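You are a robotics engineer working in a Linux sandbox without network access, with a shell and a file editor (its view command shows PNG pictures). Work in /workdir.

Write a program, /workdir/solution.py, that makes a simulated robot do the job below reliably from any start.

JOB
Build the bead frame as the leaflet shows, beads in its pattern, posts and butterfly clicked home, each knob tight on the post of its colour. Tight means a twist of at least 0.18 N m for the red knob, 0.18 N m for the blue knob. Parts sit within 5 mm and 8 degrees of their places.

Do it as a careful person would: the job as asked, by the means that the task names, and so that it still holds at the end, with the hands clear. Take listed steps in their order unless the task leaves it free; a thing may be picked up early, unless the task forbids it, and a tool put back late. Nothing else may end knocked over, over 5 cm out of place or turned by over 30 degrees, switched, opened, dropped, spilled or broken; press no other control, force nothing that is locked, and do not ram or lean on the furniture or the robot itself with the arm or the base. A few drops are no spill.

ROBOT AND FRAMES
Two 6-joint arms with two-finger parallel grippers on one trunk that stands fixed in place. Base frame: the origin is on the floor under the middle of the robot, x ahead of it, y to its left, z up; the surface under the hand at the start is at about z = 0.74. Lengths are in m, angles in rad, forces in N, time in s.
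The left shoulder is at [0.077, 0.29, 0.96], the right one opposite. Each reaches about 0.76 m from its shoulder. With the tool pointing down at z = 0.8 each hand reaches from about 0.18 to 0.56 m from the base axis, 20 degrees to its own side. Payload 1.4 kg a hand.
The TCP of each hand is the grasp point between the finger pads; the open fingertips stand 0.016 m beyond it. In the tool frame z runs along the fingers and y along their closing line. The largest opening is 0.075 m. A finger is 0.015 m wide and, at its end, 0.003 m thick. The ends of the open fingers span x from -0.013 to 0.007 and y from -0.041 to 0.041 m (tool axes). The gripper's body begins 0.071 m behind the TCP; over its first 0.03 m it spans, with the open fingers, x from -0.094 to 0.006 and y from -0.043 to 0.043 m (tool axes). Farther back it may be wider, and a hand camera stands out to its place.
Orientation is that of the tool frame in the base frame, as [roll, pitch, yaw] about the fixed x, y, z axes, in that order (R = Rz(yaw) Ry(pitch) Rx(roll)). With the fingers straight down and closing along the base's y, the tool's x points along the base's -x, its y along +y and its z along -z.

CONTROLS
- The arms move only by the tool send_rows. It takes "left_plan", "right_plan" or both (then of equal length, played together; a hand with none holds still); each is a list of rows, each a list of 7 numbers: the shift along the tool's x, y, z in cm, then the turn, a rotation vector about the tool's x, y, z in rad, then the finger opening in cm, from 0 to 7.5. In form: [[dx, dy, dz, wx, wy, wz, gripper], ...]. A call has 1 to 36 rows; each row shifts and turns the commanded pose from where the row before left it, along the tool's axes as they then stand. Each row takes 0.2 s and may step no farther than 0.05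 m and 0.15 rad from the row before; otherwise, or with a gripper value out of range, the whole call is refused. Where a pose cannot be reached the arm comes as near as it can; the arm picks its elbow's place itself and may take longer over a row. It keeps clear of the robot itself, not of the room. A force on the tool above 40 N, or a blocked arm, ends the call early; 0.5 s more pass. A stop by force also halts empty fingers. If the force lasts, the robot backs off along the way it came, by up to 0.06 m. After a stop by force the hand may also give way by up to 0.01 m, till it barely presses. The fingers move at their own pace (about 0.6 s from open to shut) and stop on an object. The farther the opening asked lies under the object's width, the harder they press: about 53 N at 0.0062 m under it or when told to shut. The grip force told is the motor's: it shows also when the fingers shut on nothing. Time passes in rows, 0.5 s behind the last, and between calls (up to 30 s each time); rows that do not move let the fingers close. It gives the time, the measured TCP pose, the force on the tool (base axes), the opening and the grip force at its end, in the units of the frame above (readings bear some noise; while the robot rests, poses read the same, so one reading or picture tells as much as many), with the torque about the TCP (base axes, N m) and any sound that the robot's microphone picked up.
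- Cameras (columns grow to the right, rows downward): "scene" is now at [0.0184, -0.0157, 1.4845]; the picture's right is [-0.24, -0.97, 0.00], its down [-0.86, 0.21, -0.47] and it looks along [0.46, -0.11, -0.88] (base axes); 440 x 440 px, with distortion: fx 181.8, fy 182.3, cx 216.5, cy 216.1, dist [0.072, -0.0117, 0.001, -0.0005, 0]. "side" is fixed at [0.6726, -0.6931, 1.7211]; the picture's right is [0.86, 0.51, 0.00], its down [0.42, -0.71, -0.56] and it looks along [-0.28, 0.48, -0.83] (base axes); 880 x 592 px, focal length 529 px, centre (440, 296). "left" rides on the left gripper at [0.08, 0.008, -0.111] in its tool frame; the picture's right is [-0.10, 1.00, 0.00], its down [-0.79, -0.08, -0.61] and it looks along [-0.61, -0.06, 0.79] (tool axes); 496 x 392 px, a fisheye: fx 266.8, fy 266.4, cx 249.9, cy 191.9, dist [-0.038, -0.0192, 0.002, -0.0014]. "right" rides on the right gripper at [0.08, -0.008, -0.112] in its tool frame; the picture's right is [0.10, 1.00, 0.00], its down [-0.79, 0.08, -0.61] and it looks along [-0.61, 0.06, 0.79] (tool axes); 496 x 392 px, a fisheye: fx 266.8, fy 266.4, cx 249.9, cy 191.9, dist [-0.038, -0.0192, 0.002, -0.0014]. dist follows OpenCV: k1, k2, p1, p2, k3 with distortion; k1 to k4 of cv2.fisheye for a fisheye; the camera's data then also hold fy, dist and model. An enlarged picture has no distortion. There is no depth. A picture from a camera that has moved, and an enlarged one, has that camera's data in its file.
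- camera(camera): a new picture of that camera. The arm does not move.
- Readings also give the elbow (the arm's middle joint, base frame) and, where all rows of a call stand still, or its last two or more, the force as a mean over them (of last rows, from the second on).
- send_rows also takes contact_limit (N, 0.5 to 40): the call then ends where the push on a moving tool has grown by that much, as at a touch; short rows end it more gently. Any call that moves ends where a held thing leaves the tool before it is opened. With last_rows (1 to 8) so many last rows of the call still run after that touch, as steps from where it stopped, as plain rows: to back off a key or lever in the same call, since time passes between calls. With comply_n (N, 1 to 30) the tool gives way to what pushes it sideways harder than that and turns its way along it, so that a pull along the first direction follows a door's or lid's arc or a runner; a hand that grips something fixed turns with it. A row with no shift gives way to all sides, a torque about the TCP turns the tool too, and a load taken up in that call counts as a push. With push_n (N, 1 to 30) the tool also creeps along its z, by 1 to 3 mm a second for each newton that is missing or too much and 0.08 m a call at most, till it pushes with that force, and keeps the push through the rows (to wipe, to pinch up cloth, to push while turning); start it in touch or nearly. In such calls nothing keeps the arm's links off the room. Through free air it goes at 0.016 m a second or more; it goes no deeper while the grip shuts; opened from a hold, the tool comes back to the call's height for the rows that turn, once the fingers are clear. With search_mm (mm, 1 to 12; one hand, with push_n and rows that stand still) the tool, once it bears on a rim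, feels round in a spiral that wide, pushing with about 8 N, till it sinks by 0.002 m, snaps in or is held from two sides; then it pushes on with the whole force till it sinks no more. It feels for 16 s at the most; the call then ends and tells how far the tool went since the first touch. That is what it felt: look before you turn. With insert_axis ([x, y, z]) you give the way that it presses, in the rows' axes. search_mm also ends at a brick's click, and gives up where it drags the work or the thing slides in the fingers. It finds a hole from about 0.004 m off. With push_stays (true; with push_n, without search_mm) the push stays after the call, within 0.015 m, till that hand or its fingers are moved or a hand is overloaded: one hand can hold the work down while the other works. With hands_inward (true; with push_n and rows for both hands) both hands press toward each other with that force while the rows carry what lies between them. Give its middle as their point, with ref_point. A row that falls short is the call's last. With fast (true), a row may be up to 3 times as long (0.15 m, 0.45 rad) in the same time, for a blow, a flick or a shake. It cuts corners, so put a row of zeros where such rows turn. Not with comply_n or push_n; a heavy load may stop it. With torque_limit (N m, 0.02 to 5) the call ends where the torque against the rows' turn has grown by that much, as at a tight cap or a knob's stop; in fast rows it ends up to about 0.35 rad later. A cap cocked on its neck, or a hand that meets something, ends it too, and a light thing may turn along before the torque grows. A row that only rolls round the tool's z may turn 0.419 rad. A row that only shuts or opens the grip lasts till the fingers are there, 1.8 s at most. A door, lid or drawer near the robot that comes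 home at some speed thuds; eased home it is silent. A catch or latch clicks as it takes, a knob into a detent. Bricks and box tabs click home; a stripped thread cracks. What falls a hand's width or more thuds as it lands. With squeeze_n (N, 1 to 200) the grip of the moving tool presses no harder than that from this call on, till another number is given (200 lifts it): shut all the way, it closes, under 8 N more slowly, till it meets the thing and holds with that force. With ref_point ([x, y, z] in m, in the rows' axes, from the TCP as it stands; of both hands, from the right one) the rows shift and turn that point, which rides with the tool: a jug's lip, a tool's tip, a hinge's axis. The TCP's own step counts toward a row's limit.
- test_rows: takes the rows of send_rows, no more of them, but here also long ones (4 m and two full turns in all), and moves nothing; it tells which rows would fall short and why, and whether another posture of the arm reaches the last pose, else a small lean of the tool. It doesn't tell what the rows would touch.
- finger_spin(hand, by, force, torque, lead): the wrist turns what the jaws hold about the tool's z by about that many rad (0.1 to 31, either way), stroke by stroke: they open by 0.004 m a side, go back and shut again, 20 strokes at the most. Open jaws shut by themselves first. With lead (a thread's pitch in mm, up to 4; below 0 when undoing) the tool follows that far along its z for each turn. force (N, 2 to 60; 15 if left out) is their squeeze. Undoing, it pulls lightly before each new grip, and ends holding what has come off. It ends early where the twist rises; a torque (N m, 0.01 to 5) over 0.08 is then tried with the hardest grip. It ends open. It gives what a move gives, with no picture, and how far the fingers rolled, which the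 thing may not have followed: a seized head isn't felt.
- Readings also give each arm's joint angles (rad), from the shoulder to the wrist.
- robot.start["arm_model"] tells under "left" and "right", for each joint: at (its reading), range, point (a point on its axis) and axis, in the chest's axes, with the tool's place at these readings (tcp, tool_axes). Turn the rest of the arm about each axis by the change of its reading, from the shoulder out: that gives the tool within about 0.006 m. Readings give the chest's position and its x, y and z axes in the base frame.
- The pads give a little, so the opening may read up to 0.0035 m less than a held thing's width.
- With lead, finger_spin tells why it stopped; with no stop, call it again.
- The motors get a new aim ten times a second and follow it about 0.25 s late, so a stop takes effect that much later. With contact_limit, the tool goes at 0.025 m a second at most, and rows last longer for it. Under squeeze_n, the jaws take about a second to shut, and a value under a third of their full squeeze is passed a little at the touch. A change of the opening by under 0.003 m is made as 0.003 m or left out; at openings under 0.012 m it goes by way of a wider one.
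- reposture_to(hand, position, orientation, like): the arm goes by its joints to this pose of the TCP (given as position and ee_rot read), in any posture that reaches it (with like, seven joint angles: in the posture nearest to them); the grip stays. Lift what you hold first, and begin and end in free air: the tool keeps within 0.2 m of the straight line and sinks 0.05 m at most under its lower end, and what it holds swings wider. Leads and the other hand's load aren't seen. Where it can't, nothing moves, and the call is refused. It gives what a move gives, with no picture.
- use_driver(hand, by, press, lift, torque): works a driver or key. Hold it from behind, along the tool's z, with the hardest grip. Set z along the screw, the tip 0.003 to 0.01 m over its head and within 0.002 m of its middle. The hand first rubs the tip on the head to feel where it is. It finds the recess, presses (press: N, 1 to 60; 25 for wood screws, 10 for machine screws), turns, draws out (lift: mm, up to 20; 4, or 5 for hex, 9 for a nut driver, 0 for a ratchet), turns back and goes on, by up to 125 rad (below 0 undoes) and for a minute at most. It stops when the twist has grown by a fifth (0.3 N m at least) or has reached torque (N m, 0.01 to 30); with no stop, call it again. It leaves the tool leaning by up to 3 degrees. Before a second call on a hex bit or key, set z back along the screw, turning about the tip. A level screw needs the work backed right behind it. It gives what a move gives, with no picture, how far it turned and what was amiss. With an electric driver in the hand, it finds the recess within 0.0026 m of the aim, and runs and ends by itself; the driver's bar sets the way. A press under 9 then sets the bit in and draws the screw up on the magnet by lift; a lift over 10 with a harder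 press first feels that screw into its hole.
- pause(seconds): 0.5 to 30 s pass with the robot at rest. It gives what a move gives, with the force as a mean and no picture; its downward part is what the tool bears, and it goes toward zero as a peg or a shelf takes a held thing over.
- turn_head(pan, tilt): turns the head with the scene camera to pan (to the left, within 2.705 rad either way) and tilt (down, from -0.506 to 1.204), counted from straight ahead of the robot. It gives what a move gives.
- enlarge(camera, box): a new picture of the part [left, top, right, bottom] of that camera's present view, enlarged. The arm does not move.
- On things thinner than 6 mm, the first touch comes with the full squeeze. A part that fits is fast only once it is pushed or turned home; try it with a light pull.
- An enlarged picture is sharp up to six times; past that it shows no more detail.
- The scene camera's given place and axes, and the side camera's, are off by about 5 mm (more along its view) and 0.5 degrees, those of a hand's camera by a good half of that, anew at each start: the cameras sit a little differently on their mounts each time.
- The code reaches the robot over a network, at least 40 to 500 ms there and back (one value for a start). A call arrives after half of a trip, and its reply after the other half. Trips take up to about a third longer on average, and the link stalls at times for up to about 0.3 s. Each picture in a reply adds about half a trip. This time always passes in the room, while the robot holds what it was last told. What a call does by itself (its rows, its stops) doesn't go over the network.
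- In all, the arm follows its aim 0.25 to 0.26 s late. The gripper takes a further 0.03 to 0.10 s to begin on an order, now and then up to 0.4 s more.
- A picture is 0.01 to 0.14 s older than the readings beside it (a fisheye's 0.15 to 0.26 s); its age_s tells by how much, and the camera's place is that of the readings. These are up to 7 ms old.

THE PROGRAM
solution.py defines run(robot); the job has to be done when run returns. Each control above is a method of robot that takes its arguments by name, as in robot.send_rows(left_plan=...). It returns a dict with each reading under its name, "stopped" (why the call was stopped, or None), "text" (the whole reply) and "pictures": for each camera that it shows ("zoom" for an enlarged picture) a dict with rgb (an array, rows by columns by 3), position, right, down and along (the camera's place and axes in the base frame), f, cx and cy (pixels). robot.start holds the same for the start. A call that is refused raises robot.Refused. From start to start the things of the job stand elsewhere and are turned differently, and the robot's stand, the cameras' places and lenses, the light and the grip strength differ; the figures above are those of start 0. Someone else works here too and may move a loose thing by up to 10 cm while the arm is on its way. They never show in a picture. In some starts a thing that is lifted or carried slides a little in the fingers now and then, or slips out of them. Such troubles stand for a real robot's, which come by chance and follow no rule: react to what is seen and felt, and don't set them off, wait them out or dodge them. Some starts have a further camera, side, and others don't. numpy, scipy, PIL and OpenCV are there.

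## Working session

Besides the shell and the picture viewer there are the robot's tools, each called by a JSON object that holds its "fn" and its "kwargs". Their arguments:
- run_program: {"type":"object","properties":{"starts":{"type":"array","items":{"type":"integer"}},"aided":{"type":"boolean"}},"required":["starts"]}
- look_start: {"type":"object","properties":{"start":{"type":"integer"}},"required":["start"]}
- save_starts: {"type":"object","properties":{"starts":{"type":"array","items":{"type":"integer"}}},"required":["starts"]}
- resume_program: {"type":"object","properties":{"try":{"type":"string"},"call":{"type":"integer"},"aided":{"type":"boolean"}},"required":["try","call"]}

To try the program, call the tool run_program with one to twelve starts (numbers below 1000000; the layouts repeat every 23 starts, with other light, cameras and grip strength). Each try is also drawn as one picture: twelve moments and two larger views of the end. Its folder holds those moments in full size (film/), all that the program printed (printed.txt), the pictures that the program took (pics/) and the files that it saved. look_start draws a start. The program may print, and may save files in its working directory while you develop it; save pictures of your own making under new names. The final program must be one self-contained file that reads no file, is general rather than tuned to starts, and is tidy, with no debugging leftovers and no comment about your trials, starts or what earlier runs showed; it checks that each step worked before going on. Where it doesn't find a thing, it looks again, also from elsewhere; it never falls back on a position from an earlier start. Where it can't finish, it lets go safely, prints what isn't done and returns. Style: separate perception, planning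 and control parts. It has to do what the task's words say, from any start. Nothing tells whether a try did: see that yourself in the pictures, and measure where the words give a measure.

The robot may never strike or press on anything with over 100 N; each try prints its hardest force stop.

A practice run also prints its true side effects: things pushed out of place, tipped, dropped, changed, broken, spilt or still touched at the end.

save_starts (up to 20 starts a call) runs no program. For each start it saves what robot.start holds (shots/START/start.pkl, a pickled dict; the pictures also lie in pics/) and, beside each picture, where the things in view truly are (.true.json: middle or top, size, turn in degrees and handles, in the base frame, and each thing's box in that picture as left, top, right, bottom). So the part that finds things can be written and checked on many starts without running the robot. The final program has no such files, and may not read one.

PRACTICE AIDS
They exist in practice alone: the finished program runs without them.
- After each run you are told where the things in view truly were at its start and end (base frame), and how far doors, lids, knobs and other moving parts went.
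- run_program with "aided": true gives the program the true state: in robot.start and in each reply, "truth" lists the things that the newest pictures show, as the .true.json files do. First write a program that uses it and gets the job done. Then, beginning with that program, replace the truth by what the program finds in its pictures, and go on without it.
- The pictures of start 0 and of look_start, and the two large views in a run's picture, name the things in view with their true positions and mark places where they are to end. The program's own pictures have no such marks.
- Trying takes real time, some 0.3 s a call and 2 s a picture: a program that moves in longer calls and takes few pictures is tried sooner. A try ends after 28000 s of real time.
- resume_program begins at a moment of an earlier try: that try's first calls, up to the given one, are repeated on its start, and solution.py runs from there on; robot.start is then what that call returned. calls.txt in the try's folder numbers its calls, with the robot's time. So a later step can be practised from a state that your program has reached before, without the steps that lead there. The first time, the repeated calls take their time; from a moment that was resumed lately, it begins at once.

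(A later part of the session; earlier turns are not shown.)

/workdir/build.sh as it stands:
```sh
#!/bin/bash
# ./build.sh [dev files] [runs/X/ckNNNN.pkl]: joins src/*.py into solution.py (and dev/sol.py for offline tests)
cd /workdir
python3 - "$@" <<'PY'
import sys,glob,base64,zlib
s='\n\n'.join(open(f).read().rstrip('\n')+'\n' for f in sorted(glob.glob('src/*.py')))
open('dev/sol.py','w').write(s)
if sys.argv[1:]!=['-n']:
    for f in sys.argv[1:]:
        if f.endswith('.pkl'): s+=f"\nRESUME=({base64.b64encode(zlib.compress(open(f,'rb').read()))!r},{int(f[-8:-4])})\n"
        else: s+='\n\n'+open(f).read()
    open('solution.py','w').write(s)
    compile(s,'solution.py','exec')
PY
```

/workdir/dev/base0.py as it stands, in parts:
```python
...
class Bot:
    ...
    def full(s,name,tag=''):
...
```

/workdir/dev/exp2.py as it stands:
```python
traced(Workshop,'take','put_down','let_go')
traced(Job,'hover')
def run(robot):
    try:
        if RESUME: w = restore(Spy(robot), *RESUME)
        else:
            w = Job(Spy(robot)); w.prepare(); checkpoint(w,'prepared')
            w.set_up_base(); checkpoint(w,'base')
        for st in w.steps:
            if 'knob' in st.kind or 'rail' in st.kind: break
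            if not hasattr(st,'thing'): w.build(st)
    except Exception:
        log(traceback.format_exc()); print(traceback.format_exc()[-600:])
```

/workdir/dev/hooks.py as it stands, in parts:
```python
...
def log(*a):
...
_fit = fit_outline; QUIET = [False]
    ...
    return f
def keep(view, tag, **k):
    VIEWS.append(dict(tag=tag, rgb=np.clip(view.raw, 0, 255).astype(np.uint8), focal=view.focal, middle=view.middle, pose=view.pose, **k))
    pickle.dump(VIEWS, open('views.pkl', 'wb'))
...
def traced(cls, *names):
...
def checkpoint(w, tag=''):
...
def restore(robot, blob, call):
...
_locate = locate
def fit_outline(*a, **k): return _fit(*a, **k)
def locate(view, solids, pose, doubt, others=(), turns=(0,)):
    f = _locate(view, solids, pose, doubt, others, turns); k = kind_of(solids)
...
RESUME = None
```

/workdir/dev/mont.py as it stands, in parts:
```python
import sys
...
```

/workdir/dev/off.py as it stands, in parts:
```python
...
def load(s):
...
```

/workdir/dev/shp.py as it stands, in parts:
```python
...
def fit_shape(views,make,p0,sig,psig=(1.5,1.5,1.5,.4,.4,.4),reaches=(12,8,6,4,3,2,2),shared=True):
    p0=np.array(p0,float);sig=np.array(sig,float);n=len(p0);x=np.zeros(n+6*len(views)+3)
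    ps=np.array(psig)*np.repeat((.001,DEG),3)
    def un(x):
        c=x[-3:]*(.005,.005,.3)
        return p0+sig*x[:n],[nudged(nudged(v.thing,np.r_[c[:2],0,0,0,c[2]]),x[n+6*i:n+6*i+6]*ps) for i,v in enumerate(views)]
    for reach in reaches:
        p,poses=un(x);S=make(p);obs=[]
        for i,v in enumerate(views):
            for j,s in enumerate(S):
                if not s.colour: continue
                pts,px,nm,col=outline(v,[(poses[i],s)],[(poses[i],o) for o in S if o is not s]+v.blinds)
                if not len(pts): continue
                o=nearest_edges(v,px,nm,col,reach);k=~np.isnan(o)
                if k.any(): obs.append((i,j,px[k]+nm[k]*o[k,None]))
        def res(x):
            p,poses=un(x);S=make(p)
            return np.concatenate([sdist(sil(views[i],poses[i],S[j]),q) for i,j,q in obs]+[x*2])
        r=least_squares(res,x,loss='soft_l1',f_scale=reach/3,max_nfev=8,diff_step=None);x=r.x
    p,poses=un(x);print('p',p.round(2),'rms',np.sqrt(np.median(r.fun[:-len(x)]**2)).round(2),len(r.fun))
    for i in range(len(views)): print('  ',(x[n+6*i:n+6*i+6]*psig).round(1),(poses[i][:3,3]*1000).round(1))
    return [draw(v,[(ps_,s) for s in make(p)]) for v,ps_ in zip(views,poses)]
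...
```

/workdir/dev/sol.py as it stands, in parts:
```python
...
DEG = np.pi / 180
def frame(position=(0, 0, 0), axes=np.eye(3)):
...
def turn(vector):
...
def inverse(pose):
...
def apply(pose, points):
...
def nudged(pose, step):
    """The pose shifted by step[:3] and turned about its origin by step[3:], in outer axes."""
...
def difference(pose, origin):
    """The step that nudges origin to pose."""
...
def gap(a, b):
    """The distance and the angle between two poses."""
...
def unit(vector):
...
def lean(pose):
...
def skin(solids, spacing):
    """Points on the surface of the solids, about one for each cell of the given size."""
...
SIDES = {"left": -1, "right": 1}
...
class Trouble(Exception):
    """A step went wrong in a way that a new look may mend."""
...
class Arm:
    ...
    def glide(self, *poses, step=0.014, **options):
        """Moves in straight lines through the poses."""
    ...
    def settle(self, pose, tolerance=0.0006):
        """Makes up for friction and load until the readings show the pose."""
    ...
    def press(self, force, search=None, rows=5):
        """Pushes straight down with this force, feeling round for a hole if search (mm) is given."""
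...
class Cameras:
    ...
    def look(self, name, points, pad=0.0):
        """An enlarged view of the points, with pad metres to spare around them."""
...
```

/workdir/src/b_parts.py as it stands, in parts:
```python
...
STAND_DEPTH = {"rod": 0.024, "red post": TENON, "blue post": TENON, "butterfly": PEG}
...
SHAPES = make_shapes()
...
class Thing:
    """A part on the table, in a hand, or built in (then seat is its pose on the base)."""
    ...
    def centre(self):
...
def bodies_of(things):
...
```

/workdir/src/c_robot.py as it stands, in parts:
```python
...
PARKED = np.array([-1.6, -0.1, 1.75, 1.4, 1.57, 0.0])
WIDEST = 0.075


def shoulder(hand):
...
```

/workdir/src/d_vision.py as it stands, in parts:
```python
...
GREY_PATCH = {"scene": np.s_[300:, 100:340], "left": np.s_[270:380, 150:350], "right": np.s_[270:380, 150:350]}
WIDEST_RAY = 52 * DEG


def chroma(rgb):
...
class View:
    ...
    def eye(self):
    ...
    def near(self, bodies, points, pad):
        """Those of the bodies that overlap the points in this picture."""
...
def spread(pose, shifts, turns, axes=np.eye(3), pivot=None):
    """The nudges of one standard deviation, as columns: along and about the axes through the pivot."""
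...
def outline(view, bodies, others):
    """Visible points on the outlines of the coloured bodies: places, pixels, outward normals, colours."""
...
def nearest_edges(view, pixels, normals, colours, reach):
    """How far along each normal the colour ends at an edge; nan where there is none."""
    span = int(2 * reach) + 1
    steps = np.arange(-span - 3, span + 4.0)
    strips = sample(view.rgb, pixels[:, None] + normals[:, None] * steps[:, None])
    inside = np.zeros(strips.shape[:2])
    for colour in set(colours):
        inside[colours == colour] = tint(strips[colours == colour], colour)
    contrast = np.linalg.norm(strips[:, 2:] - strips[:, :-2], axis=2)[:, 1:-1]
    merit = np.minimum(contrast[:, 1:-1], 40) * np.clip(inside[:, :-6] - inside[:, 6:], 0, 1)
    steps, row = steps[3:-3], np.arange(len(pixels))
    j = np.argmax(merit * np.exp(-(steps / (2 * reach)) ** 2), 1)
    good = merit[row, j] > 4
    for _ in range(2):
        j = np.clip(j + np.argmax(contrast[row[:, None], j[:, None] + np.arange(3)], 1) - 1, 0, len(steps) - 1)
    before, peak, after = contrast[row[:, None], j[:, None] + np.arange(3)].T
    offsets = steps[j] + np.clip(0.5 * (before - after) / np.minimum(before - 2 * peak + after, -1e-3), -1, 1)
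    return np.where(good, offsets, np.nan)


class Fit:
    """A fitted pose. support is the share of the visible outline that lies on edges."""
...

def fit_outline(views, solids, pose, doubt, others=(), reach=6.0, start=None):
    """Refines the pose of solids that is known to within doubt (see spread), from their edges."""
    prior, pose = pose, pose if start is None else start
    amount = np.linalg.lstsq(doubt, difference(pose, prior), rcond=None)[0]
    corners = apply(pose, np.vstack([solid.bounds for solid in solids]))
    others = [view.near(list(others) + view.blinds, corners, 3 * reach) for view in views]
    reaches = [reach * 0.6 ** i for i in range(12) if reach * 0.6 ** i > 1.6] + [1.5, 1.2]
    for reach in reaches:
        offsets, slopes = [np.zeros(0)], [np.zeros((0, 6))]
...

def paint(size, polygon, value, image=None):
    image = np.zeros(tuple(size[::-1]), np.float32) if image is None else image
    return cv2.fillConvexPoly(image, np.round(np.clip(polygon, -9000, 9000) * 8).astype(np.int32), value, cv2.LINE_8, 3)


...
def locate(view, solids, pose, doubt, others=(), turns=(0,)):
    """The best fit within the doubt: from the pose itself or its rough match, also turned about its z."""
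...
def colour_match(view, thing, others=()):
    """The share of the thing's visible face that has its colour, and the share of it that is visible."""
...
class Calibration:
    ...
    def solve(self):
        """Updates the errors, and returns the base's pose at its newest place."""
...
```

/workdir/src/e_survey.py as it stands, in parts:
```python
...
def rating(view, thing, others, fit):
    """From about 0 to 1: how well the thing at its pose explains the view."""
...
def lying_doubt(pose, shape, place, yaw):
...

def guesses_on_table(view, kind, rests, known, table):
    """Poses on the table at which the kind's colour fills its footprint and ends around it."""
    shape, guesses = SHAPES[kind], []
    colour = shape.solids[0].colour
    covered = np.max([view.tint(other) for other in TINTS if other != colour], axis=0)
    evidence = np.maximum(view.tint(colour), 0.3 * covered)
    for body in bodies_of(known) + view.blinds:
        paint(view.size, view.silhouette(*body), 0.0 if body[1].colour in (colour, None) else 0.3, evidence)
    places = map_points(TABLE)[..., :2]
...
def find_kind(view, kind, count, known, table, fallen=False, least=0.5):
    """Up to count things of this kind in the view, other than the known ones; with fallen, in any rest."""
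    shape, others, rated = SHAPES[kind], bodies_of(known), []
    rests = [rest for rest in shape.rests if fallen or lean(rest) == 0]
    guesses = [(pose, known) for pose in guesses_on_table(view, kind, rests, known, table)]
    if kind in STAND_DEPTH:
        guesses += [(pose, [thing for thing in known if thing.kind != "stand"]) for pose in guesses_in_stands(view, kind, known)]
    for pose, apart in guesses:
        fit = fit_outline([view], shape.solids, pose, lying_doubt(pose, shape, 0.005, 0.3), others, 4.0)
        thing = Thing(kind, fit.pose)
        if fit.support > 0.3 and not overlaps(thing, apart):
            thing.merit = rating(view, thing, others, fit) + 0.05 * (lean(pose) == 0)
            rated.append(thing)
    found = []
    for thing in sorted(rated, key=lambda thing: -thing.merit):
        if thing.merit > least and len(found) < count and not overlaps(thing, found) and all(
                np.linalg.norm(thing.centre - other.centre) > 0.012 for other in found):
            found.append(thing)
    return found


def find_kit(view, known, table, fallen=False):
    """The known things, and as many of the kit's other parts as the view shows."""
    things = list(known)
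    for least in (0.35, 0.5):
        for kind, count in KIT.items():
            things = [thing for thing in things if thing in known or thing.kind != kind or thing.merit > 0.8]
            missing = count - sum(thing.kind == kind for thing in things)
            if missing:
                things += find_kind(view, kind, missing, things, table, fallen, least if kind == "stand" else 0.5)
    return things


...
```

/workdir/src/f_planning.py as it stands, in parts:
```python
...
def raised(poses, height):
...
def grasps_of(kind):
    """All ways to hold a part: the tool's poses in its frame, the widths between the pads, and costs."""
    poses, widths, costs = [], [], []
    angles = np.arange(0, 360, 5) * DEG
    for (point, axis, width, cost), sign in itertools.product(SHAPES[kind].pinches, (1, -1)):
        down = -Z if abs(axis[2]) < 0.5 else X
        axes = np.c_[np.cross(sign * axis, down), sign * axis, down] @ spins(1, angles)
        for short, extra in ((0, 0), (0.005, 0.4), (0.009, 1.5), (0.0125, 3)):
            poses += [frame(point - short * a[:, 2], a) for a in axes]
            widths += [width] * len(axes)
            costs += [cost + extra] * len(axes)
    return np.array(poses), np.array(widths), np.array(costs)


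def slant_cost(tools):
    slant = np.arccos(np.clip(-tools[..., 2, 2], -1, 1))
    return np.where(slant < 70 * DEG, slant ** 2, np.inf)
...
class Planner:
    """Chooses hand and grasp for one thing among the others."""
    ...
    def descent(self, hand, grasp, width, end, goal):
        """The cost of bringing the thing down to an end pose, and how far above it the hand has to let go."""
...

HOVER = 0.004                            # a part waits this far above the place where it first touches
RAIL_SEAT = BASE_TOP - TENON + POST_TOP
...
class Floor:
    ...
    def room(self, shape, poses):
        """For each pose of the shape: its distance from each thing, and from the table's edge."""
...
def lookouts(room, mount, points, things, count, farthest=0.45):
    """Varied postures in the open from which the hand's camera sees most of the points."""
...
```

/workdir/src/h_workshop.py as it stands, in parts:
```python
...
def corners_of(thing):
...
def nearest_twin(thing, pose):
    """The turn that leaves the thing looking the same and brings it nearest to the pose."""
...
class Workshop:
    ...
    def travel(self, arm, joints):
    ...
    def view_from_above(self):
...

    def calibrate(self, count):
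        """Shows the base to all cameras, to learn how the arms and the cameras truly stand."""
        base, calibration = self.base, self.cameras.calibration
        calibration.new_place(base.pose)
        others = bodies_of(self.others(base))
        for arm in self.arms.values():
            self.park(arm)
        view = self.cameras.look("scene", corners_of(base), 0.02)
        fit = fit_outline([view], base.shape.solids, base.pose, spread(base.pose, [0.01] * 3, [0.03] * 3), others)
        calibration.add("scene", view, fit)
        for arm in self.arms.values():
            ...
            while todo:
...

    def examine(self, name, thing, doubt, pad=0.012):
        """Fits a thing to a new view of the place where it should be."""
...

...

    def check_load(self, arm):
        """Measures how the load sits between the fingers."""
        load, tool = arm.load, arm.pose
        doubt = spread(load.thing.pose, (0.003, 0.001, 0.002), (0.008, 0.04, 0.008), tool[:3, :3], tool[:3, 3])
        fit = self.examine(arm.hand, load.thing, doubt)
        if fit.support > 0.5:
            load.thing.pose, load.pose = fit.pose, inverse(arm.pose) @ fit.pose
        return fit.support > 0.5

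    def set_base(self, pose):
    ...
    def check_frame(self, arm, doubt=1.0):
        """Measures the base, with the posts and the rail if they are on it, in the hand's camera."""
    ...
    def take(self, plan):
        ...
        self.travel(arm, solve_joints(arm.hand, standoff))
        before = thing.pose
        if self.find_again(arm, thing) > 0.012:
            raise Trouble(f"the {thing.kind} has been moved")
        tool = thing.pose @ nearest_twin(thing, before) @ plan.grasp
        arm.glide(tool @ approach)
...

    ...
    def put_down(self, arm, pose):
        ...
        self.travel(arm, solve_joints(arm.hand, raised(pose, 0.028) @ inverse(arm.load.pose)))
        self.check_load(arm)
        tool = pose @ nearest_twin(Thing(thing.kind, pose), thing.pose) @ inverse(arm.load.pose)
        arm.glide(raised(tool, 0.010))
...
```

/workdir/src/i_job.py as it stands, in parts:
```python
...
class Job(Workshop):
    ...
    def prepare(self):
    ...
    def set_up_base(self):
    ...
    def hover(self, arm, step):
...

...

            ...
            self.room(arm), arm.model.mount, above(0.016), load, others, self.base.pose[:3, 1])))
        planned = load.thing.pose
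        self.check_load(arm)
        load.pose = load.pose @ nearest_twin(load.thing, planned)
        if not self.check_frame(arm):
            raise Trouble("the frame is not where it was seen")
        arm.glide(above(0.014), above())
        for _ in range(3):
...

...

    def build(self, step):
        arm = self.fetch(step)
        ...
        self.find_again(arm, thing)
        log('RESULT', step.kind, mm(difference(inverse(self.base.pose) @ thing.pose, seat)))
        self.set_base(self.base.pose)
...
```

```bash
cd /workdir
python3 - <<'E'
p='src/d_vision.py';s=open(p).read()
a=s.index('def fit_outline');b=s.index('def paint(')
s=s[:a]+'''def fit_outline(view, solids, pose, doubt, others=(), reach=6.0, start=None):
    """Refines the pose of solids that is known to within doubt (see spread), from their edges.

    A seventh unknown lets the whole outline swell or shrink a little, as blur and shading make it.
    """
    prior, pose = pose, pose if start is None else start
    amount = np.r_[np.linalg.lstsq(doubt, difference(pose, prior), rcond=None)[0], 0]
    corners = apply(pose, np.vstack([solid.bounds for solid in solids]))
    others = view.near(list(others) + view.blinds, corners, 3 * reach)
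    scale = view.focal / np.linalg.norm(corners.mean(0) - view.eye)
    swell = np.hypot(0.25, 0.00012 * scale)
    for reach in [reach * 0.6 ** i for i in range(12) if reach * 0.6 ** i > 1.6] + [1.5, 1.2]:
        points, pixels, normals, colours = outline(view, [(pose, solid) for solid in solids], others)
        offsets = nearest_edges(view, pixels + normals * swell * amount[6], normals, colours, reach) if len(points) else pixels
        found = ~np.isnan(offsets)
        if found.sum() < 6:
            return Fit(pose, 0.0, len(points), np.zeros((6, 6)))
        slopes = np.einsum("ni,nij->nj", normals, view.slopes(points, pose[:3, 3]))[found]
        offsets, effects, step = offsets[found], np.c_[slopes @ doubt, np.full(len(slopes), swell)], np.zeros(7)
        trust = min(1, 40 / len(offsets)) / (0.3 * reach) ** 2
        for i in range(6):
            errors = offsets - effects @ step
            weights = trust / (1 + (errors / (reach * max(0.5, 2 - i / 2))) ** 2) ** 2
            step = np.linalg.solve(effects.T @ (effects * weights[:, None]) + np.eye(7), effects.T @ (weights * offsets) - amount)
        amount = amount + step
        pose = nudged(prior, doubt @ amount[:6])
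    shared = weights @ slopes
    information = slopes.T @ (slopes * weights[:, None]) - np.outer(shared, shared) / (weights.sum() + swell ** -2)
    return Fit(pose, (np.abs(errors) < 1.0 + 0.0004 * scale).sum() / len(points), len(points), information)


'''+s[b:]
s=s.replace("fit_outline([view], ","fit_outline(view, ")
open(p,'w').write(s)
for p in('src/e_survey.py','src/h_workshop.py'):
    s=open(p).read().replace("fit_outline([view], ","fit_outline(view, ");open(p,'w').write(s)
p='dev/hooks.py';s=open(p).read()
a=s.index('def fit_outline(views');b=s.index('def keep')
s=s[:a]+s[b:].replace("def fit_outline(*a, **k): return _fit(*a, **k)\n","");open(p,'w').write(s)

p='src/f_planning.py';s=open(p).read()
s=s.replace('''            costs += [cost + extra] * len(axes)
    return np.array(poses), np.array(widths), np.array(costs)''','''            costs += [cost + extra] * len(axes)
    poses, costs = np.array(poses), np.array(costs)
    if SHAPES[kind].centre[2] > 0.05:                           # the camera should see past a tall part to its foot
        eyes = unit(apply(poses, CAMERA_PLACE[None])[:, 0])
        costs += 4 * np.clip(1 - np.hypot(eyes[:, 0], eyes[:, 1]) / 0.3, 0, 1)
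    return poses, np.array(widths), costs''')
open(p,'w').write(s)
p='src/c_robot.py';s=open(p).read()
s=s.replace("WIDEST = 0.075\n","WIDEST = 0.075\nCAMERA_PLACE = np.array([0.08, 0, -0.111])\n")
open(p,'w').write(s)

p='src/h_workshop.py';s=open(p).read()
a=s.index('    def examine');b=s.index('    def check_load')
s=s[:a]+'''    def examine(self, name, thing, *doubts):
        """Fits a thing to a new view of the place where it should be, within the first of the doubts that will do."""
        view = self.cameras.look(name, corners_of(thing), 0.014)
        turns = np.array([0, 1, -1]) * 15 * DEG if "knob" in thing.kind else (0,)
        best = None
        for doubt in doubts:
            fit = locate(view, thing.shape.solids, thing.pose, doubt, bodies_of(self.others(thing)), turns)
            best = fit if best is None or fit.support > best.support + 0.1 else best
            if best.support > 0.75:
                break
        return best.pose if best.support > 0.5 and best.seen > 15 else None

    def find_again(self, arm, thing):
        """Measures a resting thing with the hand's camera; false if it is not seen about where it was."""
        tilt = 0.05 if thing.kind in STAND_DEPTH else 0.01
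        pose = self.examine(arm.hand, thing, spread(thing.pose, (0.003, 0.003, 0.002), (0.006, 0.006, 0.06), pivot=thing.centre),
                            spread(thing.pose, (0.007, 0.007, 0.003), (tilt, tilt, 0.2), pivot=thing.centre))
        if pose is not None:
            thing.pose = pose @ nearest_twin(Thing(thing.kind, pose), thing.pose)
        return pose is not None

    def viewpoints(self, arm, thing, count=2):
        """Pauses where the arm is, and then at further places from which its camera sees the thing."""
        yield
        points = apply(thing.pose, thing.shape.skin[::len(thing.shape.skin) // 40 + 1])
        for joints in lookouts(self.room(arm), arm.model.mount, points, self.others(thing), count, 0.3):
            self.travel(arm, joints)
            yield

'''+s[b:]
s=s.replace('''        doubt = spread(load.thing.pose, (0.003, 0.001, 0.002), (0.008, 0.04, 0.008), tool[:3, :3], tool[:3, 3])
        fit = self.examine(arm.hand, load.thing, doubt)
        if fit.support > 0.5:
            load.thing.pose, load.pose = fit.pose, inverse(arm.pose) @ fit.pose
        return fit.support > 0.5
''','''        pose = self.examine(arm.hand, load.thing, *(
            spread(load.thing.pose, (slide, 0.001, 0.7 * slide), (0.008, 8 * slide, 0.008), tool[:3, :3], tool[:3, 3])
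            for slide in (0.002, 0.006, 0.015)))
        if pose is not None:
            load.thing.pose = pose @ nearest_twin(Thing(load.thing.kind, pose), load.thing.pose)
            load.pose = inverse(arm.pose) @ load.thing.pose
        return pose is not None
''')
s=s.replace('''        before = thing.pose
        if self.find_again(arm, thing) > 0.012:
            raise Trouble(f"the {thing.kind} has been moved")
        tool = thing.pose @ nearest_twin(thing, before) @ plan.grasp''','''        before = thing.centre
        if not self.find_again(arm, thing) or np.linalg.norm(thing.centre - before) > 0.012:
            raise Trouble(f"the {thing.kind} is not where it was seen")
        tool = thing.pose @ plan.grasp''')
s=s.replace("tool = pose @ nearest_twin(Thing(thing.kind, pose), thing.pose) @ inverse(arm.load.pose)","tool = pose @ inverse(arm.load.pose)")
open(p,'w').write(s)
p='src/i_job.py';s=open(p).read()
s=s.replace('''        planned = load.thing.pose
        self.check_load(arm)
        load.pose = load.pose @ nearest_twin(load.thing, planned)
''','''        self.check_load(arm)
''')
s=s.replace('''        self.check_frame(arm)
        self.find_again(arm, thing)
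''','''        ok = any(self.check_frame(arm) and self.find_again(arm, thing) for _ in self.viewpoints(arm, thing))
''').replace("log('RESULT', step.kind,","log('RESULT', ok, step.kind,")
open(p,'w').write(s)
E
./build.sh dev/hooks.py dev/exp2.py runs/016_start0/ck0135.pkl
```

```text
(no output)
```

{"fn": "resume_program", "kwargs": {"try": "016_start0", "call": 135}}

```text
start 0: the program ran to its end; ended at 387 s after 107 calls; force stops 0; side effects: bf rod1 is still touched; picture: runs/017_start0/film.png
truly, at the start (base frame, m): frame base middle [0.468, -0.183, 0.762], turned -91.0 degrees; wooden rod middle [0.537, 0.181, 0.827], turned 177.0 degrees; wooden rod middle [0.534, 0.116, 0.827], turned 177.0 degrees; wooden rod middle [0.531, 0.051, 0.827], turned 177.0 degrees; ball bead middle [0.288, -0.102, 0.757], turned -140.0 degrees; ball bead middle [0.399, 0.05, 0.757], turned -10.0 degrees; ball bead middle [0.624, 0.166, 0.757], turned -168.0 degrees; cube bead middle [0.289, 0.246, 0.757], turned -87.0 degrees; cube bead middle [0.319, 0.364, 0.757], turned 53.0 degrees; cube bead middle [0.502, 0.268, 0.757], turned -24.0 degrees; drum bead middle [0.478, 0.343, 0.757], turned -124.0 degrees; drum bead middle [0.228, 0.032, 0.757], turned 132.0 degrees; drum bead middle [0.369, 0.294, 0.757], turned 169.0 degrees; top rail middle [0.247, -0.426, 0.754], turned -82.0 degrees; red post middle [0.524, -0.452, 0.843], turned -101.0 degrees; red knob middle [0.352, -0.306, 0.75], turned 63.0 degrees
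truly, at the end (base frame, m): frame base middle [0.277, 0.007, 0.762], turned -89.0 degrees; wooden rod middle [0.276, 0.071, 0.842], turned 54.0 degrees; wooden rod middle [0.224, -0.071, 0.825], turned 1.0 degrees; wooden rod middle [0.278, -0.058, 0.842], turned -180.0 degrees; ball bead middle [0.435, 0.378, 0.757], turned -142.0 degrees; ball bead middle [0.399, 0.05, 0.757], turned -10.0 degrees; ball bead middle [0.624, 0.166, 0.757], turned -168.0 degrees; cube bead middle [0.289, 0.246, 0.757], turned -87.0 degrees; cube bead middle [0.319, 0.364, 0.757], turned 53.0 degrees; cube bead middle [0.502, 0.268, 0.757], turned -24.0 degrees; drum bead middle [0.478, 0.343, 0.757], turned -124.0 degrees; drum bead middle [0.434, 0.226, 0.757], turned 134.0 degrees; drum bead middle [0.369, 0.294, 0.757], turned 169.0 degrees; top rail middle [0.247, -0.426, 0.754], turned -82.0 degrees; red post middle [0.524, -0.452, 0.843], turned -101.0 degrees; red knob middle [0.352, -0.306, 0.75], turned 63.0 degrees
tion.py", line 1880, in build
    arm = self.fetch(step)
  File "solution.py", line 1823, in fetch
    return self.take(min(plans, key=lambda plan: plan.cost))
           ~~~~~~~~~^^^^^^^^^^^^^^^^^^^^^^^^^^^^^^^^^^^^^^^^
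  File "solution.py", line 1940, in g
    log(n, *[getattr(x, 'kind', getattr(x, 'hand', '')) for x in a]); return f(s, *a, **k)
                                                                             ~^^^^^^^^^^^^
  File "solution.py", line 1755, in take
    raise Trouble(f"the {thing.kind} is not where it was seen")
<run_path>.Trouble: the ball is not where it was seen
```

```bash
cd /workdir/runs/017_start0; grep -v CHECKP log.txt | cut -c1-200 | head -70; python3 ../../dev/mont.py 6 265 $(ls f0*.jpg | tail -18)
```

```text
[135 0s] take left
[139 249s]   fit rod (-2.7 -2.8 0.6 | 0.2 0.1 -0.8) sup 0.99 n 93
[145 257s] hover left rod
[148 262s]   fit rod (-1.1 -0.5 0.1 | 0.5 -0.4 0.0) sup 0.98 n 60
[149 262s]   fit base (-0.3 -0.8 0.6 | -0.2 0.4 -0.3) sup 0.98 n 247
[153 265s]   fit base (1.3 1.4 -0.5 | -0.0 0.1 0.3) sup 0.96 n 262
[156 267s]   fit base (-0.2 0.0 -0.1 | -0.1 0.0 0.0) sup 0.97 n 260
[157 270s]   call send_rows left {'contact_limit': 8} F [-0.3, 0.1, 0.6] w 0.0087 
[157 270s] height -0.0016218682249169655 above 0.0
[158 272s]   call send_rows left {'push_n': 10} F [-2.9, 1.5, 9.4] w 0.0087 
[158 272s] height -0.002886575056071948
[159 273s]   call send_rows left {'push_n': 1} F [-2.8, 4.1, 2.7] w 0.0087 
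[159 273s] height -0.0020923089837280515
[159 273s] let_go left
[163 276s]   fit base (0.4 1.2 0.3 | 0.1 -0.0 -0.0) sup 0.98 n 276
[164 276s]   fit rod (-0.3 -0.3 0.1 | -0.1 -0.1 -0.3) sup 0.78 n 95
[164 276s] RESULT True rod (0.3 -0.3 0.1 | 0.1 -0.1 -0.0)
[164 276s] take left
[168 283s]   fit rod (-1.0 -10.9 -2.3 | 0.2 0.1 -1.6) sup 0.92 n 63
[175 292s] hover left rod
[178 296s]   fit rod (1.9 -0.0 0.3 | -0.2 -0.4 0.0) sup 1.00 n 61
[179 296s]   fit base (0.6 -0.8 -0.1 | -0.1 -0.7 -0.1) sup 0.97 n 163
[185 302s]   fit base (1.2 1.0 0.3 | 0.0 -0.0 0.1) sup 0.91 n 184
[190 307s]   fit base (-0.6 -0.8 -0.2 | 0.0 -0.0 -0.1) sup 0.89 n 144
[194 310s]   fit base (-0.6 -1.0 0.2 | 0.0 -0.0 -0.1) sup 0.89 n 183
[196 313s]   call send_rows left {'contact_limit': 8} F [-1.6, 2.3, 0.3] w 0.0087 stopped in row 5 (left hand): the force on the tool changed by as much as was asked; the commanded pose now lies on th
[196 313s] height 0.017015925520391863 above 0.0
[197 330s]   call send_rows left {'push_n': 10, 'search_mm': 5} F [2.2, -2.9, 7.4] w 0.0087 the left tool went since the first touch: [-0.006, -0.0026, -0.0011]
[197 330s] height 0.01542678395031847
[198 332s]   call send_rows left {'push_n': 10} F [3.3, -2.3, 12.0] w 0.0087 
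[198 332s] height 0.014954679730173372
[199 334s]   call send_rows left {'push_n': 1} F [-1.2, 3.2, 2.6] w 0.0087 
[199 334s] height 0.015427244423227938
[199 334s] let_go left
[202 336s]   fit base (-0.3 0.1 1.3 | -0.3 -0.0 -0.0) sup 0.94 n 245
[203 336s]   fit rod (0.0 0.0 0.0 | 0.0 0.0 0.0) sup 0.00 n 80
[203 336s]   fit rod (-3.6 2.1 -0.2 | -3.1 -1.7 3.6) sup 0.00 n 71
[205 342s]   fit base (-0.9 0.5 0.1 | -0.1 0.2 -0.2) sup 0.92 n 197
[206 342s]   fit rod (-3.0 4.8 -0.4 | -0.1 -0.1 0.8) sup 0.07 n 72
[206 342s]   fit rod (-1.5 -9.8 0.0 | -0.6 0.3 -1.0) sup 0.00 n 70
[208 345s]   fit base (-0.4 -0.9 -1.6 | 0.3 0.2 0.3) sup 0.91 n 262
[209 345s]   fit rod (-9.5 3.7 -3.0 | -0.1 -0.2 -0.3) sup 0.00 n 0
[209 345s]   fit rod (-6.5 2.6 -1.0 | -0.8 -2.0 -0.6) sup 0.00 n 0
[209 345s] RESULT False rod (-0.0 0.0 0.0 | 0.0 0.0 0.0)
[209 345s] take left
[213 350s]   fit rod (2.0 -0.1 1.0 | 0.2 0.1 0.0) sup 1.00 n 107
[221 360s] hover left rod
[223 363s]   fit rod (-2.4 -1.2 -1.3 | -0.4 0.5 0.0) sup 0.99 n 73
[224 363s]   fit base (2.4 1.3 0.5 | -0.2 -0.6 0.1) sup 0.95 n 110
[228 366s]   fit base (-0.4 -1.4 0.1 | 0.1 -0.0 -0.1) sup 0.91 n 141
[231 369s]   fit base (0.4 0.5 -0.2 | 0.1 -0.0 -0.0) sup 0.89 n 140
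[232 372s]   call send_rows left {'contact_limit': 8} F [-2.4, 5.2, 1.1] w 0.0085 
[232 372s] height -0.0012462472095615892 above 0.0
[233 374s]   call send_rows left {'push_n': 10} F [1.1, -2.9, 10.9] w 0.0085 
[233 374s] height -0.005043106891496361
[234 375s]   call send_rows left {'push_n': 1} F [-2.3, 5.5, 2.5] w 0.0085 
[234 375s] height -0.004219411761978729
[234 375s] let_go left
[237 378s]   fit base (-0.8 -0.5 1.6 | -0.3 0.1 -0.3) sup 0.89 n 243
[238 378s]   fit rod (0.6 -0.8 -2.9 | 0.5 0.1 1.1) sup 0.96 n 98
[238 378s] RESULT True rod (0.8 0.6 -2.9 | -0.1 0.5 -0.0)
[238 378s] take left
[242 386s]   fit ball (14.6 2.7 1.1 | 0.0 -0.0 -0.0) sup 0.00 n 133
[242 386s]   fit ball (45.5 11.0 -2.9 | 0.2 0.1 -11.7) sup 1.00 n 60
[242 386s] Traceback (most recent call last):
  File "solution.py", line 1979, in run
    if not hasattr(st,'thing'): w.build(st)
                                ~~~~~~~^^^^
  File "solution.py", line 1880, in build
    arm = self.fetch(step)
```

View /tmp/m1.png

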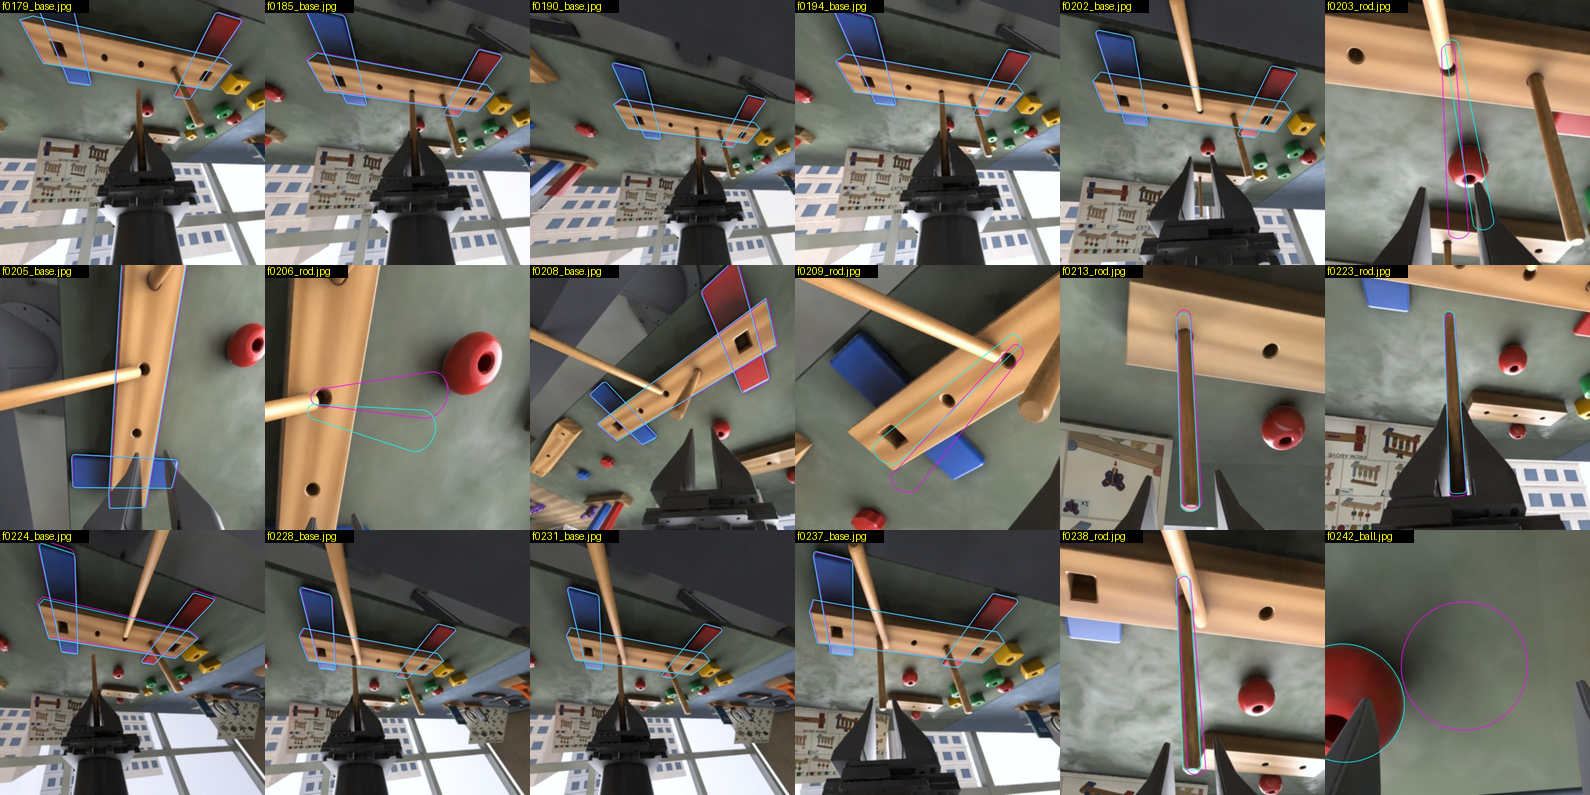

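```bash
cd /workdir/runs/017_start0 && python3 ../../dev/mont.py 3 496 f0139_rod.jpg f0168_rod.jpg f0178_rod.jpg f0148_rod.jpg f0213_rod.jpg f0223_rod.jpg; cd ../../dev; cat > ck.py <<'E'
from off import *
import sol,io
class Spy: pass
def ck(f):
    class U(pickle.Unpickler):
        def persistent_load(s,k): return None if k=='robot' else getattr(sol,k[6:]) if k.startswith('class ') else SHAPES[k]
    return U(open(f,'rb')).load()
E
python3 - <<'E'
from ck import *
w=ck('../runs/016_start0/ck0135.pkl')
for t in w.things: print(t.kind,(t.pose[:3,3]*1000).round(1),round(lean(t.pose)/DEG,1),round(t.merit,2))
c=w.cameras.calibration
for h in SIDES: print(h, np.degrees(c.models[h].errors[:6]).round(2), (c.models[h].errors[6:] * 1000).round(1))
print(c.head_error,c.places)
E
```

```text
leaflet [ 635.2 -147.7  740. ] 0.0 1.0
base [281.7   2.  740. ] 0.0 0.97
rail [ 247.8 -428.6  741.3] 0.7 1.02
stand [543.4 114.1 735.5] 0.2 0.9
red post [ 526.1 -456.8  746.2] 0.4 0.98
blue post [ 514.5 -519.6  746. ] 0.4 0.98
rod [546.9 178.3 742. ] 0.2 0.97
rod [539.8  46.7 741.6] 0.2 0.91
cube [295.  244.7 741.9] 0.8 0.98
cube [508.4 264.6 741.5] 0.5 0.98
cube [326.7 362.8 740.3] 0.4 0.98
drum [374.9 291.6 741.4] 0.2 0.98
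drum [439.2 221.4 737.4] 0.1 0.95
drum [486.  340.3 738.8] 0.0 0.88
ball [406.3  47.6 737.3] 0.0 1.05
ball [398.7 360.8 740. ] 0.0 1.02
ball [632.2 162.3 738.9] 0.0 0.96
red knob [ 353.3 -308.2  741.1] 0.1 0.98
blue knob [ 354.3 -451.1  739.5] 0.1 0.82
stand [ 511.4 -534.   738.1] 0.4 0.86
butterfly [ 497.9 -597.4  754. ] 0.6 0.76
rod [542.9 116.5 741.5] 1.4 0.8
left [ 0.27 -0.56  0.21 -2.7  -0.88  1.86] [ 0.6  1.   8.7  2.3 -0.6 -3.6  2.2 -1.8 -0.6]
right [-0.03 -0.96  0.3  -1.18  2.33  0.16] [ 1.2  1.3  9.7  1.8 -0.1 -2.2  0.3  0.6  0.1]
[ 0.0081 -0.002  -0.0051  0.0008 -0.0047 -0.0124] [array([ 0.4709, -0.1897, -1.5929]), array([ 0.2817,  0.002 , -1.5712])]
```

View /tmp/m1.png

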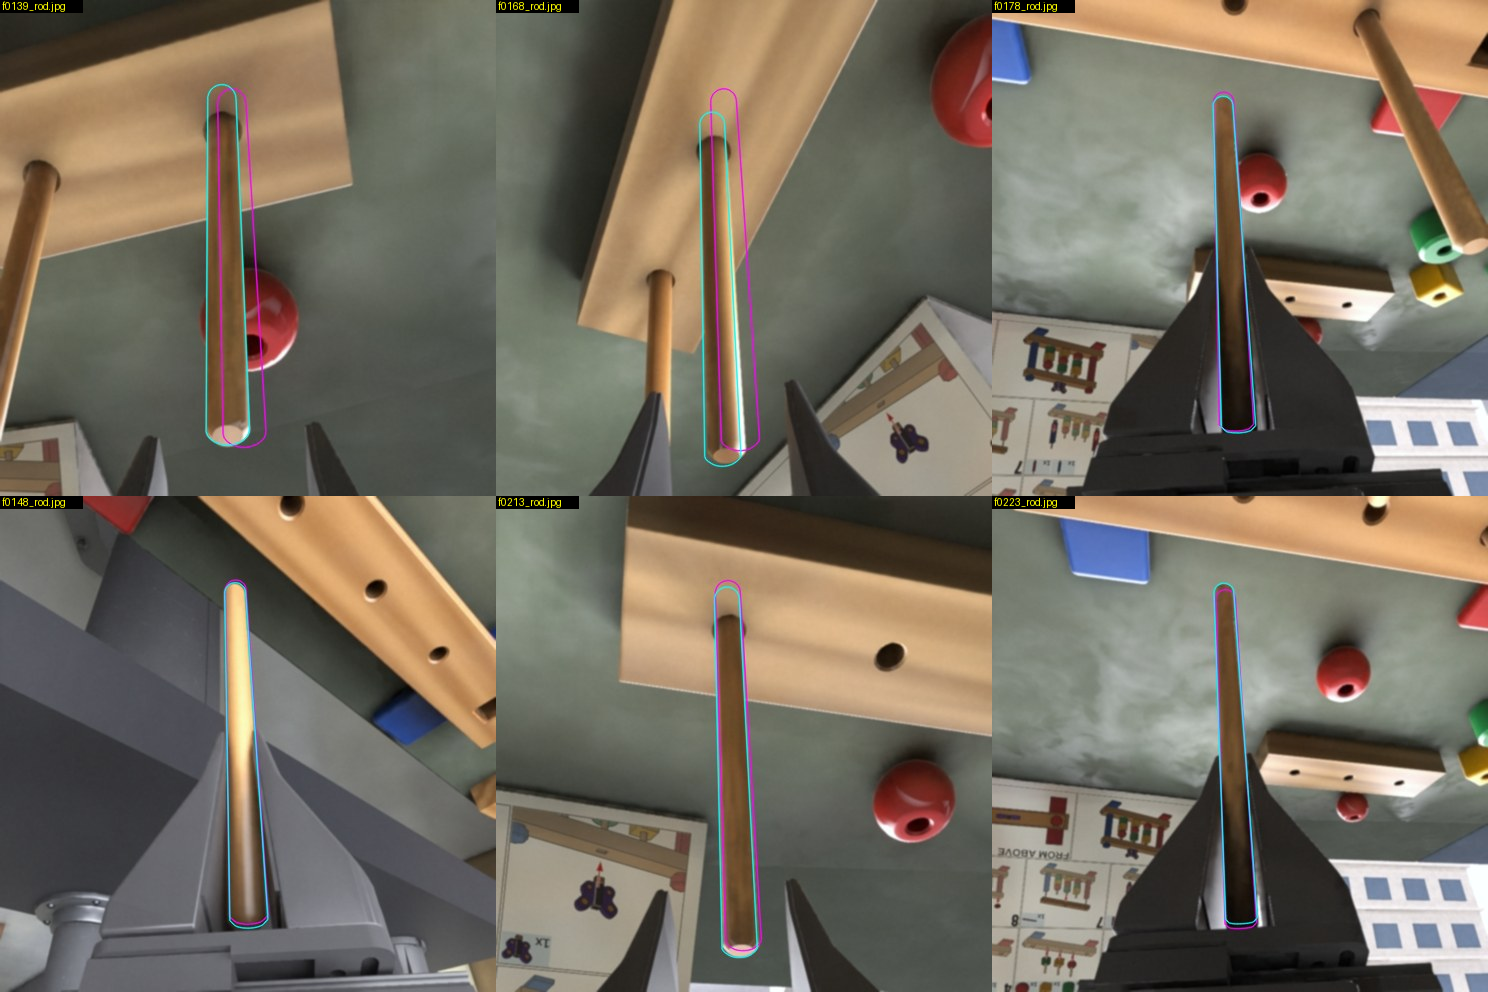

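```bash
cd /workdir && python3 - <<'E'
p='src/d_vision.py';s=open(p).read()
s=s.replace('''    """How far along each normal the colour ends at an edge; nan where there is none."""''','''    """How far along each normal the colour ends at an edge (nan where there is none), and where glare spoils it."""''')
s=s.replace('''    return np.where(good, offsets, np.nan)
''','''    light = strips.mean(2)[row[:, None], j[:, None] + np.array([0, 3, 5, 6])]
    glare = light[:, 1:].max(1) > np.maximum(GLARE, 1.15 * light[:, 0])
    return np.where(good & ~glare, offsets, np.nan), glare
''')
s=s.replace("WIDEST_RAY = 52 * DEG\n","WIDEST_RAY = 52 * DEG\nGLARE = 195\n")
a=s.index('    swell = np.hypot');b=s.index('def paint(')
s=s[:a]+'''    swell = np.hypot(0.25, 0.00012 * scale)
    for reach in [reach * 0.6 ** i for i in range(12) if reach * 0.6 ** i > 1.6] + [1.5, 1.2]:
        points, pixels, normals, colours = outline(view, [(pose, solid) for solid in solids], others)
        if len(points) < 6:
            return Fit(pose, 0.0, len(points), np.zeros((6, 6)))
        offsets, glare = nearest_edges(view, pixels + normals * swell * amount[6], normals, colours, reach)
        found, seen = ~np.isnan(offsets), len(points) - 0.8 * glare.sum()
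        if found.sum() < 6:
            return Fit(pose, 0.0, seen, np.zeros((6, 6)))
        slopes = np.einsum("ni,nij->nj", normals, view.slopes(points, pose[:3, 3]))[found]
        offsets, effects, step = offsets[found], np.c_[slopes @ doubt, np.full(len(slopes), swell)], np.zeros(7)
        trust = min(1, 20 / len(offsets)) / ((0.25 * reach) ** 2 + (0.0001 * scale) ** 2)
        for i in range(6):
            errors = offsets - effects @ step
            weights = trust / (1 + (errors / (reach * max(0.5, 2 - i / 2) + 0.0001 * scale)) ** 2) ** 2
            step = np.linalg.solve(effects.T @ (effects * weights[:, None]) + np.eye(7), effects.T @ (weights * offsets) - amount)
        amount = amount + step
        pose = nudged(prior, doubt @ amount[:6])
    shared = weights @ slopes
    information = slopes.T @ (slopes * weights[:, None]) - np.outer(shared, shared) / (weights.sum() + swell ** -2)
    support = (np.abs(errors) < 1.0 + 0.0004 * scale).sum() / seen - 0.1 * max(0, abs(amount[6]) - 3)
    return Fit(pose, support, seen, information)


'''+s[b:]
open(p,'w').write(s)
p='dev/shp.py';s=open(p).read().replace("o=nearest_edges(v,px,nm,col,reach);","o=nearest_edges(v,px,nm,col,reach)[0];");open(p,'w').write(s)

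p='src/e_survey.py';s=open(p).read()
s=s.replace('''def guesses_on_table(''','''def grounded(pose, guess, shape, eye):
    """A fitted pose, slid along the line of sight to the height of the guess, and with the guess's tilt."""
    centre, height = apply(pose, shape.centre), apply(guess, shape.centre)[2]
    axes = turn(Z * difference(pose, guess)[5])[:3, :3] @ guess[:3, :3]
    return frame(eye + (centre - eye) * (height - eye[2]) / (centre[2] - eye[2]), axes) @ frame(-shape.centre)


def guesses_on_table(''')
s=s.replace('''            thing.merit = rating(view, thing, others, fit) + 0.05 * (lean(pose) == 0)
''','''            thing.merit = rating(view, thing, others, fit) + 0.05 * (lean(pose) == 0)
            thing.pose = grounded(fit.pose, pose, shape, view.eye)
''')
s=s.replace('''def find_kit(''','''def still_there(view, thing, others):
    """Whether the view does not speak against a known thing; it is measured anew if it shows well."""
    shape, others = thing.shape, bodies_of(others)
    fit = fit_outline(view, shape.solids, thing.pose, lying_doubt(thing.pose, shape, 0.004, 0.1), others, 5.0)
    colour, visible = colour_match(view, thing, others)
    if rating(view, Thing(thing.kind, fit.pose), others, fit) > 0.55 and visible > 0.5:
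        thing.pose = grounded(fit.pose, thing.pose, shape, view.eye)
        return True
    return visible < 0.15 or colour > 0.6 and (fit.support > 0.45 or fit.seen < 12)


def find_kit(''')
open(p,'w').write(s)

p='src/f_planning.py';s=open(p).read()
s=s.replace("HOVER = 0.004 ","HOVER = 0.008 ")
open(p,'w').write(s)

p='src/h_workshop.py';s=open(p).read()
s=s.replace('''    def calibrate(self''','''    def look_again(self):
        """Drops the loose things that have left their places, and finds them anew."""
        top = self.view_from_above()
        kept = [thing for thing in self.things if thing.seat is not None or thing.kind in ("leaflet", "base")
                or still_there(top, thing, self.others(thing))]
        self.things = find_kit(top, kept, self.table, fallen=True)

    def calibrate(self''')
open(p,'w').write(s)

p='src/i_job.py';s=open(p).read()
a=s.index('        arm.glide(above(0.014), above())');b=s.index('    def build(')
s=s[:a]+'''        arm.glide(above(0.010))
        self.align(arm, step, seat)
        return seat

    def align(self, arm, step, seat):
        def above():
            return raised(self.base.pose @ seat, step.depth + HOVER) @ inverse(arm.load.pose)

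        for _ in range(3):
            arm.glide(above())
            arm.settle(above())
            if not self.check_frame(arm, 0.4) or gap(above(), arm.pose)[0] < 0.0012:
                break

    def height(self, arm, seat):
        """How far the load is above its seat."""
        return arm.load.thing.centre[2] - apply(self.base.pose @ seat, arm.load.thing.shape.centre)[2]

    def lower(self, arm, distance, limit=8):
        """Moves straight down till something is in the way."""
        arm.glide(raised(arm.pose, -distance), step=0.005, contact_limit=limit)

    def learn_from_touch(self, arm, error):
        """The load's foot is higher by error than was thought: moves it so far along the camera's line of sight."""
        thing = arm.load.thing
        foot = apply(thing.pose, thing.shape.centre) - Z * thing.shape.centre[2]
        sight = (arm.pose @ arm.model.mount)[:3, 3] - foot
        arm.load.pose = inverse(arm.pose) @ frame(sight * error / max(sight[2], 0.4 * np.linalg.norm(sight))) @ thing.pose
        thing.pose = arm.pose @ arm.load.pose

    def insert(self, arm, step, seat):
        load = arm.load
        goal = step.goal(self.base.pose)
        above = Planner(load.thing, self.others(load.thing)).descent(arm.hand, inverse(load.pose), load.width, self.base.pose @ seat, goal)[1]
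        if step.slide:
            self.lower(arm, self.height(arm, seat) - above)
            log('height', self.height(arm, seat), 'above', above)
            if self.height(arm, seat) > max(step.depth - 0.02, above + 0.004):
                arm.press(8, 6)
                log('height', self.height(arm, seat))
            return
        for attempt in range(3):
            self.lower(arm, self.height(arm, seat) + 0.002)
            log('height', self.height(arm, seat))
            arm.press(8)
            log('height', self.height(arm, seat))
            if self.height(arm, seat) < step.depth / 2:
                break
            error = step.depth - self.height(arm, seat) - 0.001
            if attempt > 0 or abs(error) < 0.002:
                arm.press(10, 5)
                log('height', self.height(arm, seat))
                if self.height(arm, seat) < step.depth / 2:
                    break
            self.learn_from_touch(arm, error)
            arm.glide(raised(arm.pose, HOVER + 0.003))
            self.align(arm, step, seat)
        else:
            raise Trouble(f"the {step.kind} does not go in")
        if step.kind != "rod":
            for force in (16, 24, 30):
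                arm.press(force)
                log('height', self.height(arm, seat))
        arm.press(1)
        log('height', self.height(arm, seat))

'''+s[b:]
open(p,'w').write(s)
E
cat > dev/exp2.py <<'E'
traced(Workshop,'take','put_down','let_go','look_again')
traced(Job,'hover','learn_from_touch')
def run(robot):
    try:
        if RESUME: w = restore(Spy(robot), *RESUME)
        else:
            w = Job(Spy(robot)); w.prepare(); checkpoint(w,'prepared')
            w.set_up_base(); checkpoint(w,'base')
        for st in w.steps:
            if 'knob' in st.kind or 'rail' in st.kind: break
            for k in range(3):
              try:
                if not hasattr(st,'thing'): w.build(st)
              except Trouble as e:
                log('TROUBLE',e)
                if any(a.load for a in w.arms.values()) or k==2: raise
                w.look_again(); log([(t.kind,t.pose[:3,3].round(3).tolist()) for t in w.things if t.kind==st.kind])
    except Exception:
        log(traceback.format_exc()); print(traceback.format_exc()[-600:])
E
./build.sh dev/hooks.py dev/exp2.py; cd dev; python3 t4.py 0 1 2 3 4 5 6 2>&1 | head -0;  python3 t4.py 1 2 3 4 5 6 2>&1 | head -6
```

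```text
1 [ 0.24 -0.7   0.49] [ 0.69 -0.04] -1 0.62 None  base:91 rail:95 stand:71,56 red p:88 blue :94 butte:50 rod:103,93,75 cube:98,90,88 drum:98,80? ball:105,98,98 red k:92 blue :91 5
2 [ 0.2 -0.9  0.3] [ 0.63 -0.26] 1 0.55 bcd dbc cdb  base:90 rail:103 stand:94,98 red p:95 blue :73 butte:77 rod:102,102,63 cube:102,95,90 drum:90,90,80 ball:105,105,98 red k:90 blue :78 5
3 [ 0.24 -0.61  0.59] [ 0.65 -0.07] -2 0.63 bcd dbc cdb  base:85 rail:99 stand:81,82 red p:98 blue :101 butte:63 rod:103,101,92 cube:105,102,98 drum:100,92,90 ball:105,105,100 red k:73 blue :83 7
4 [ 0.23 -0.67  0.53] [ 0.66 -0.16] 8 0.65 bcd dbc cdb  base:89 rail:103 stand:85,85 red p:99 blue :99 butte:74 rod:102,100,100 cube:90,90,82 drum:100,98? ball:105,102,102 red k:82 blue :91 7
5 [ 0.23 -0.75  0.45] [ 0.68 -0.15] -4 0.62 bcd dbc cdb  base:87 rail:102 stand:77? red p:98 blue :81 butte:? rod:102,102,94 cube:95,95,59 drum:90,88,85 ball:105,95,95 red k:88 blue :82 6
6 [ 0.24 -0.67  0.55] [ 0.64 -0.02] -4 0.62 bcd dbc cdb  base:88 rail:96 stand:73,66 red p:87 blue :99 butte:55 rod:100,98,95 cube:102,102,100 drum:91,90,90 ball:105,105,98 red k:93 blue :91 7
```

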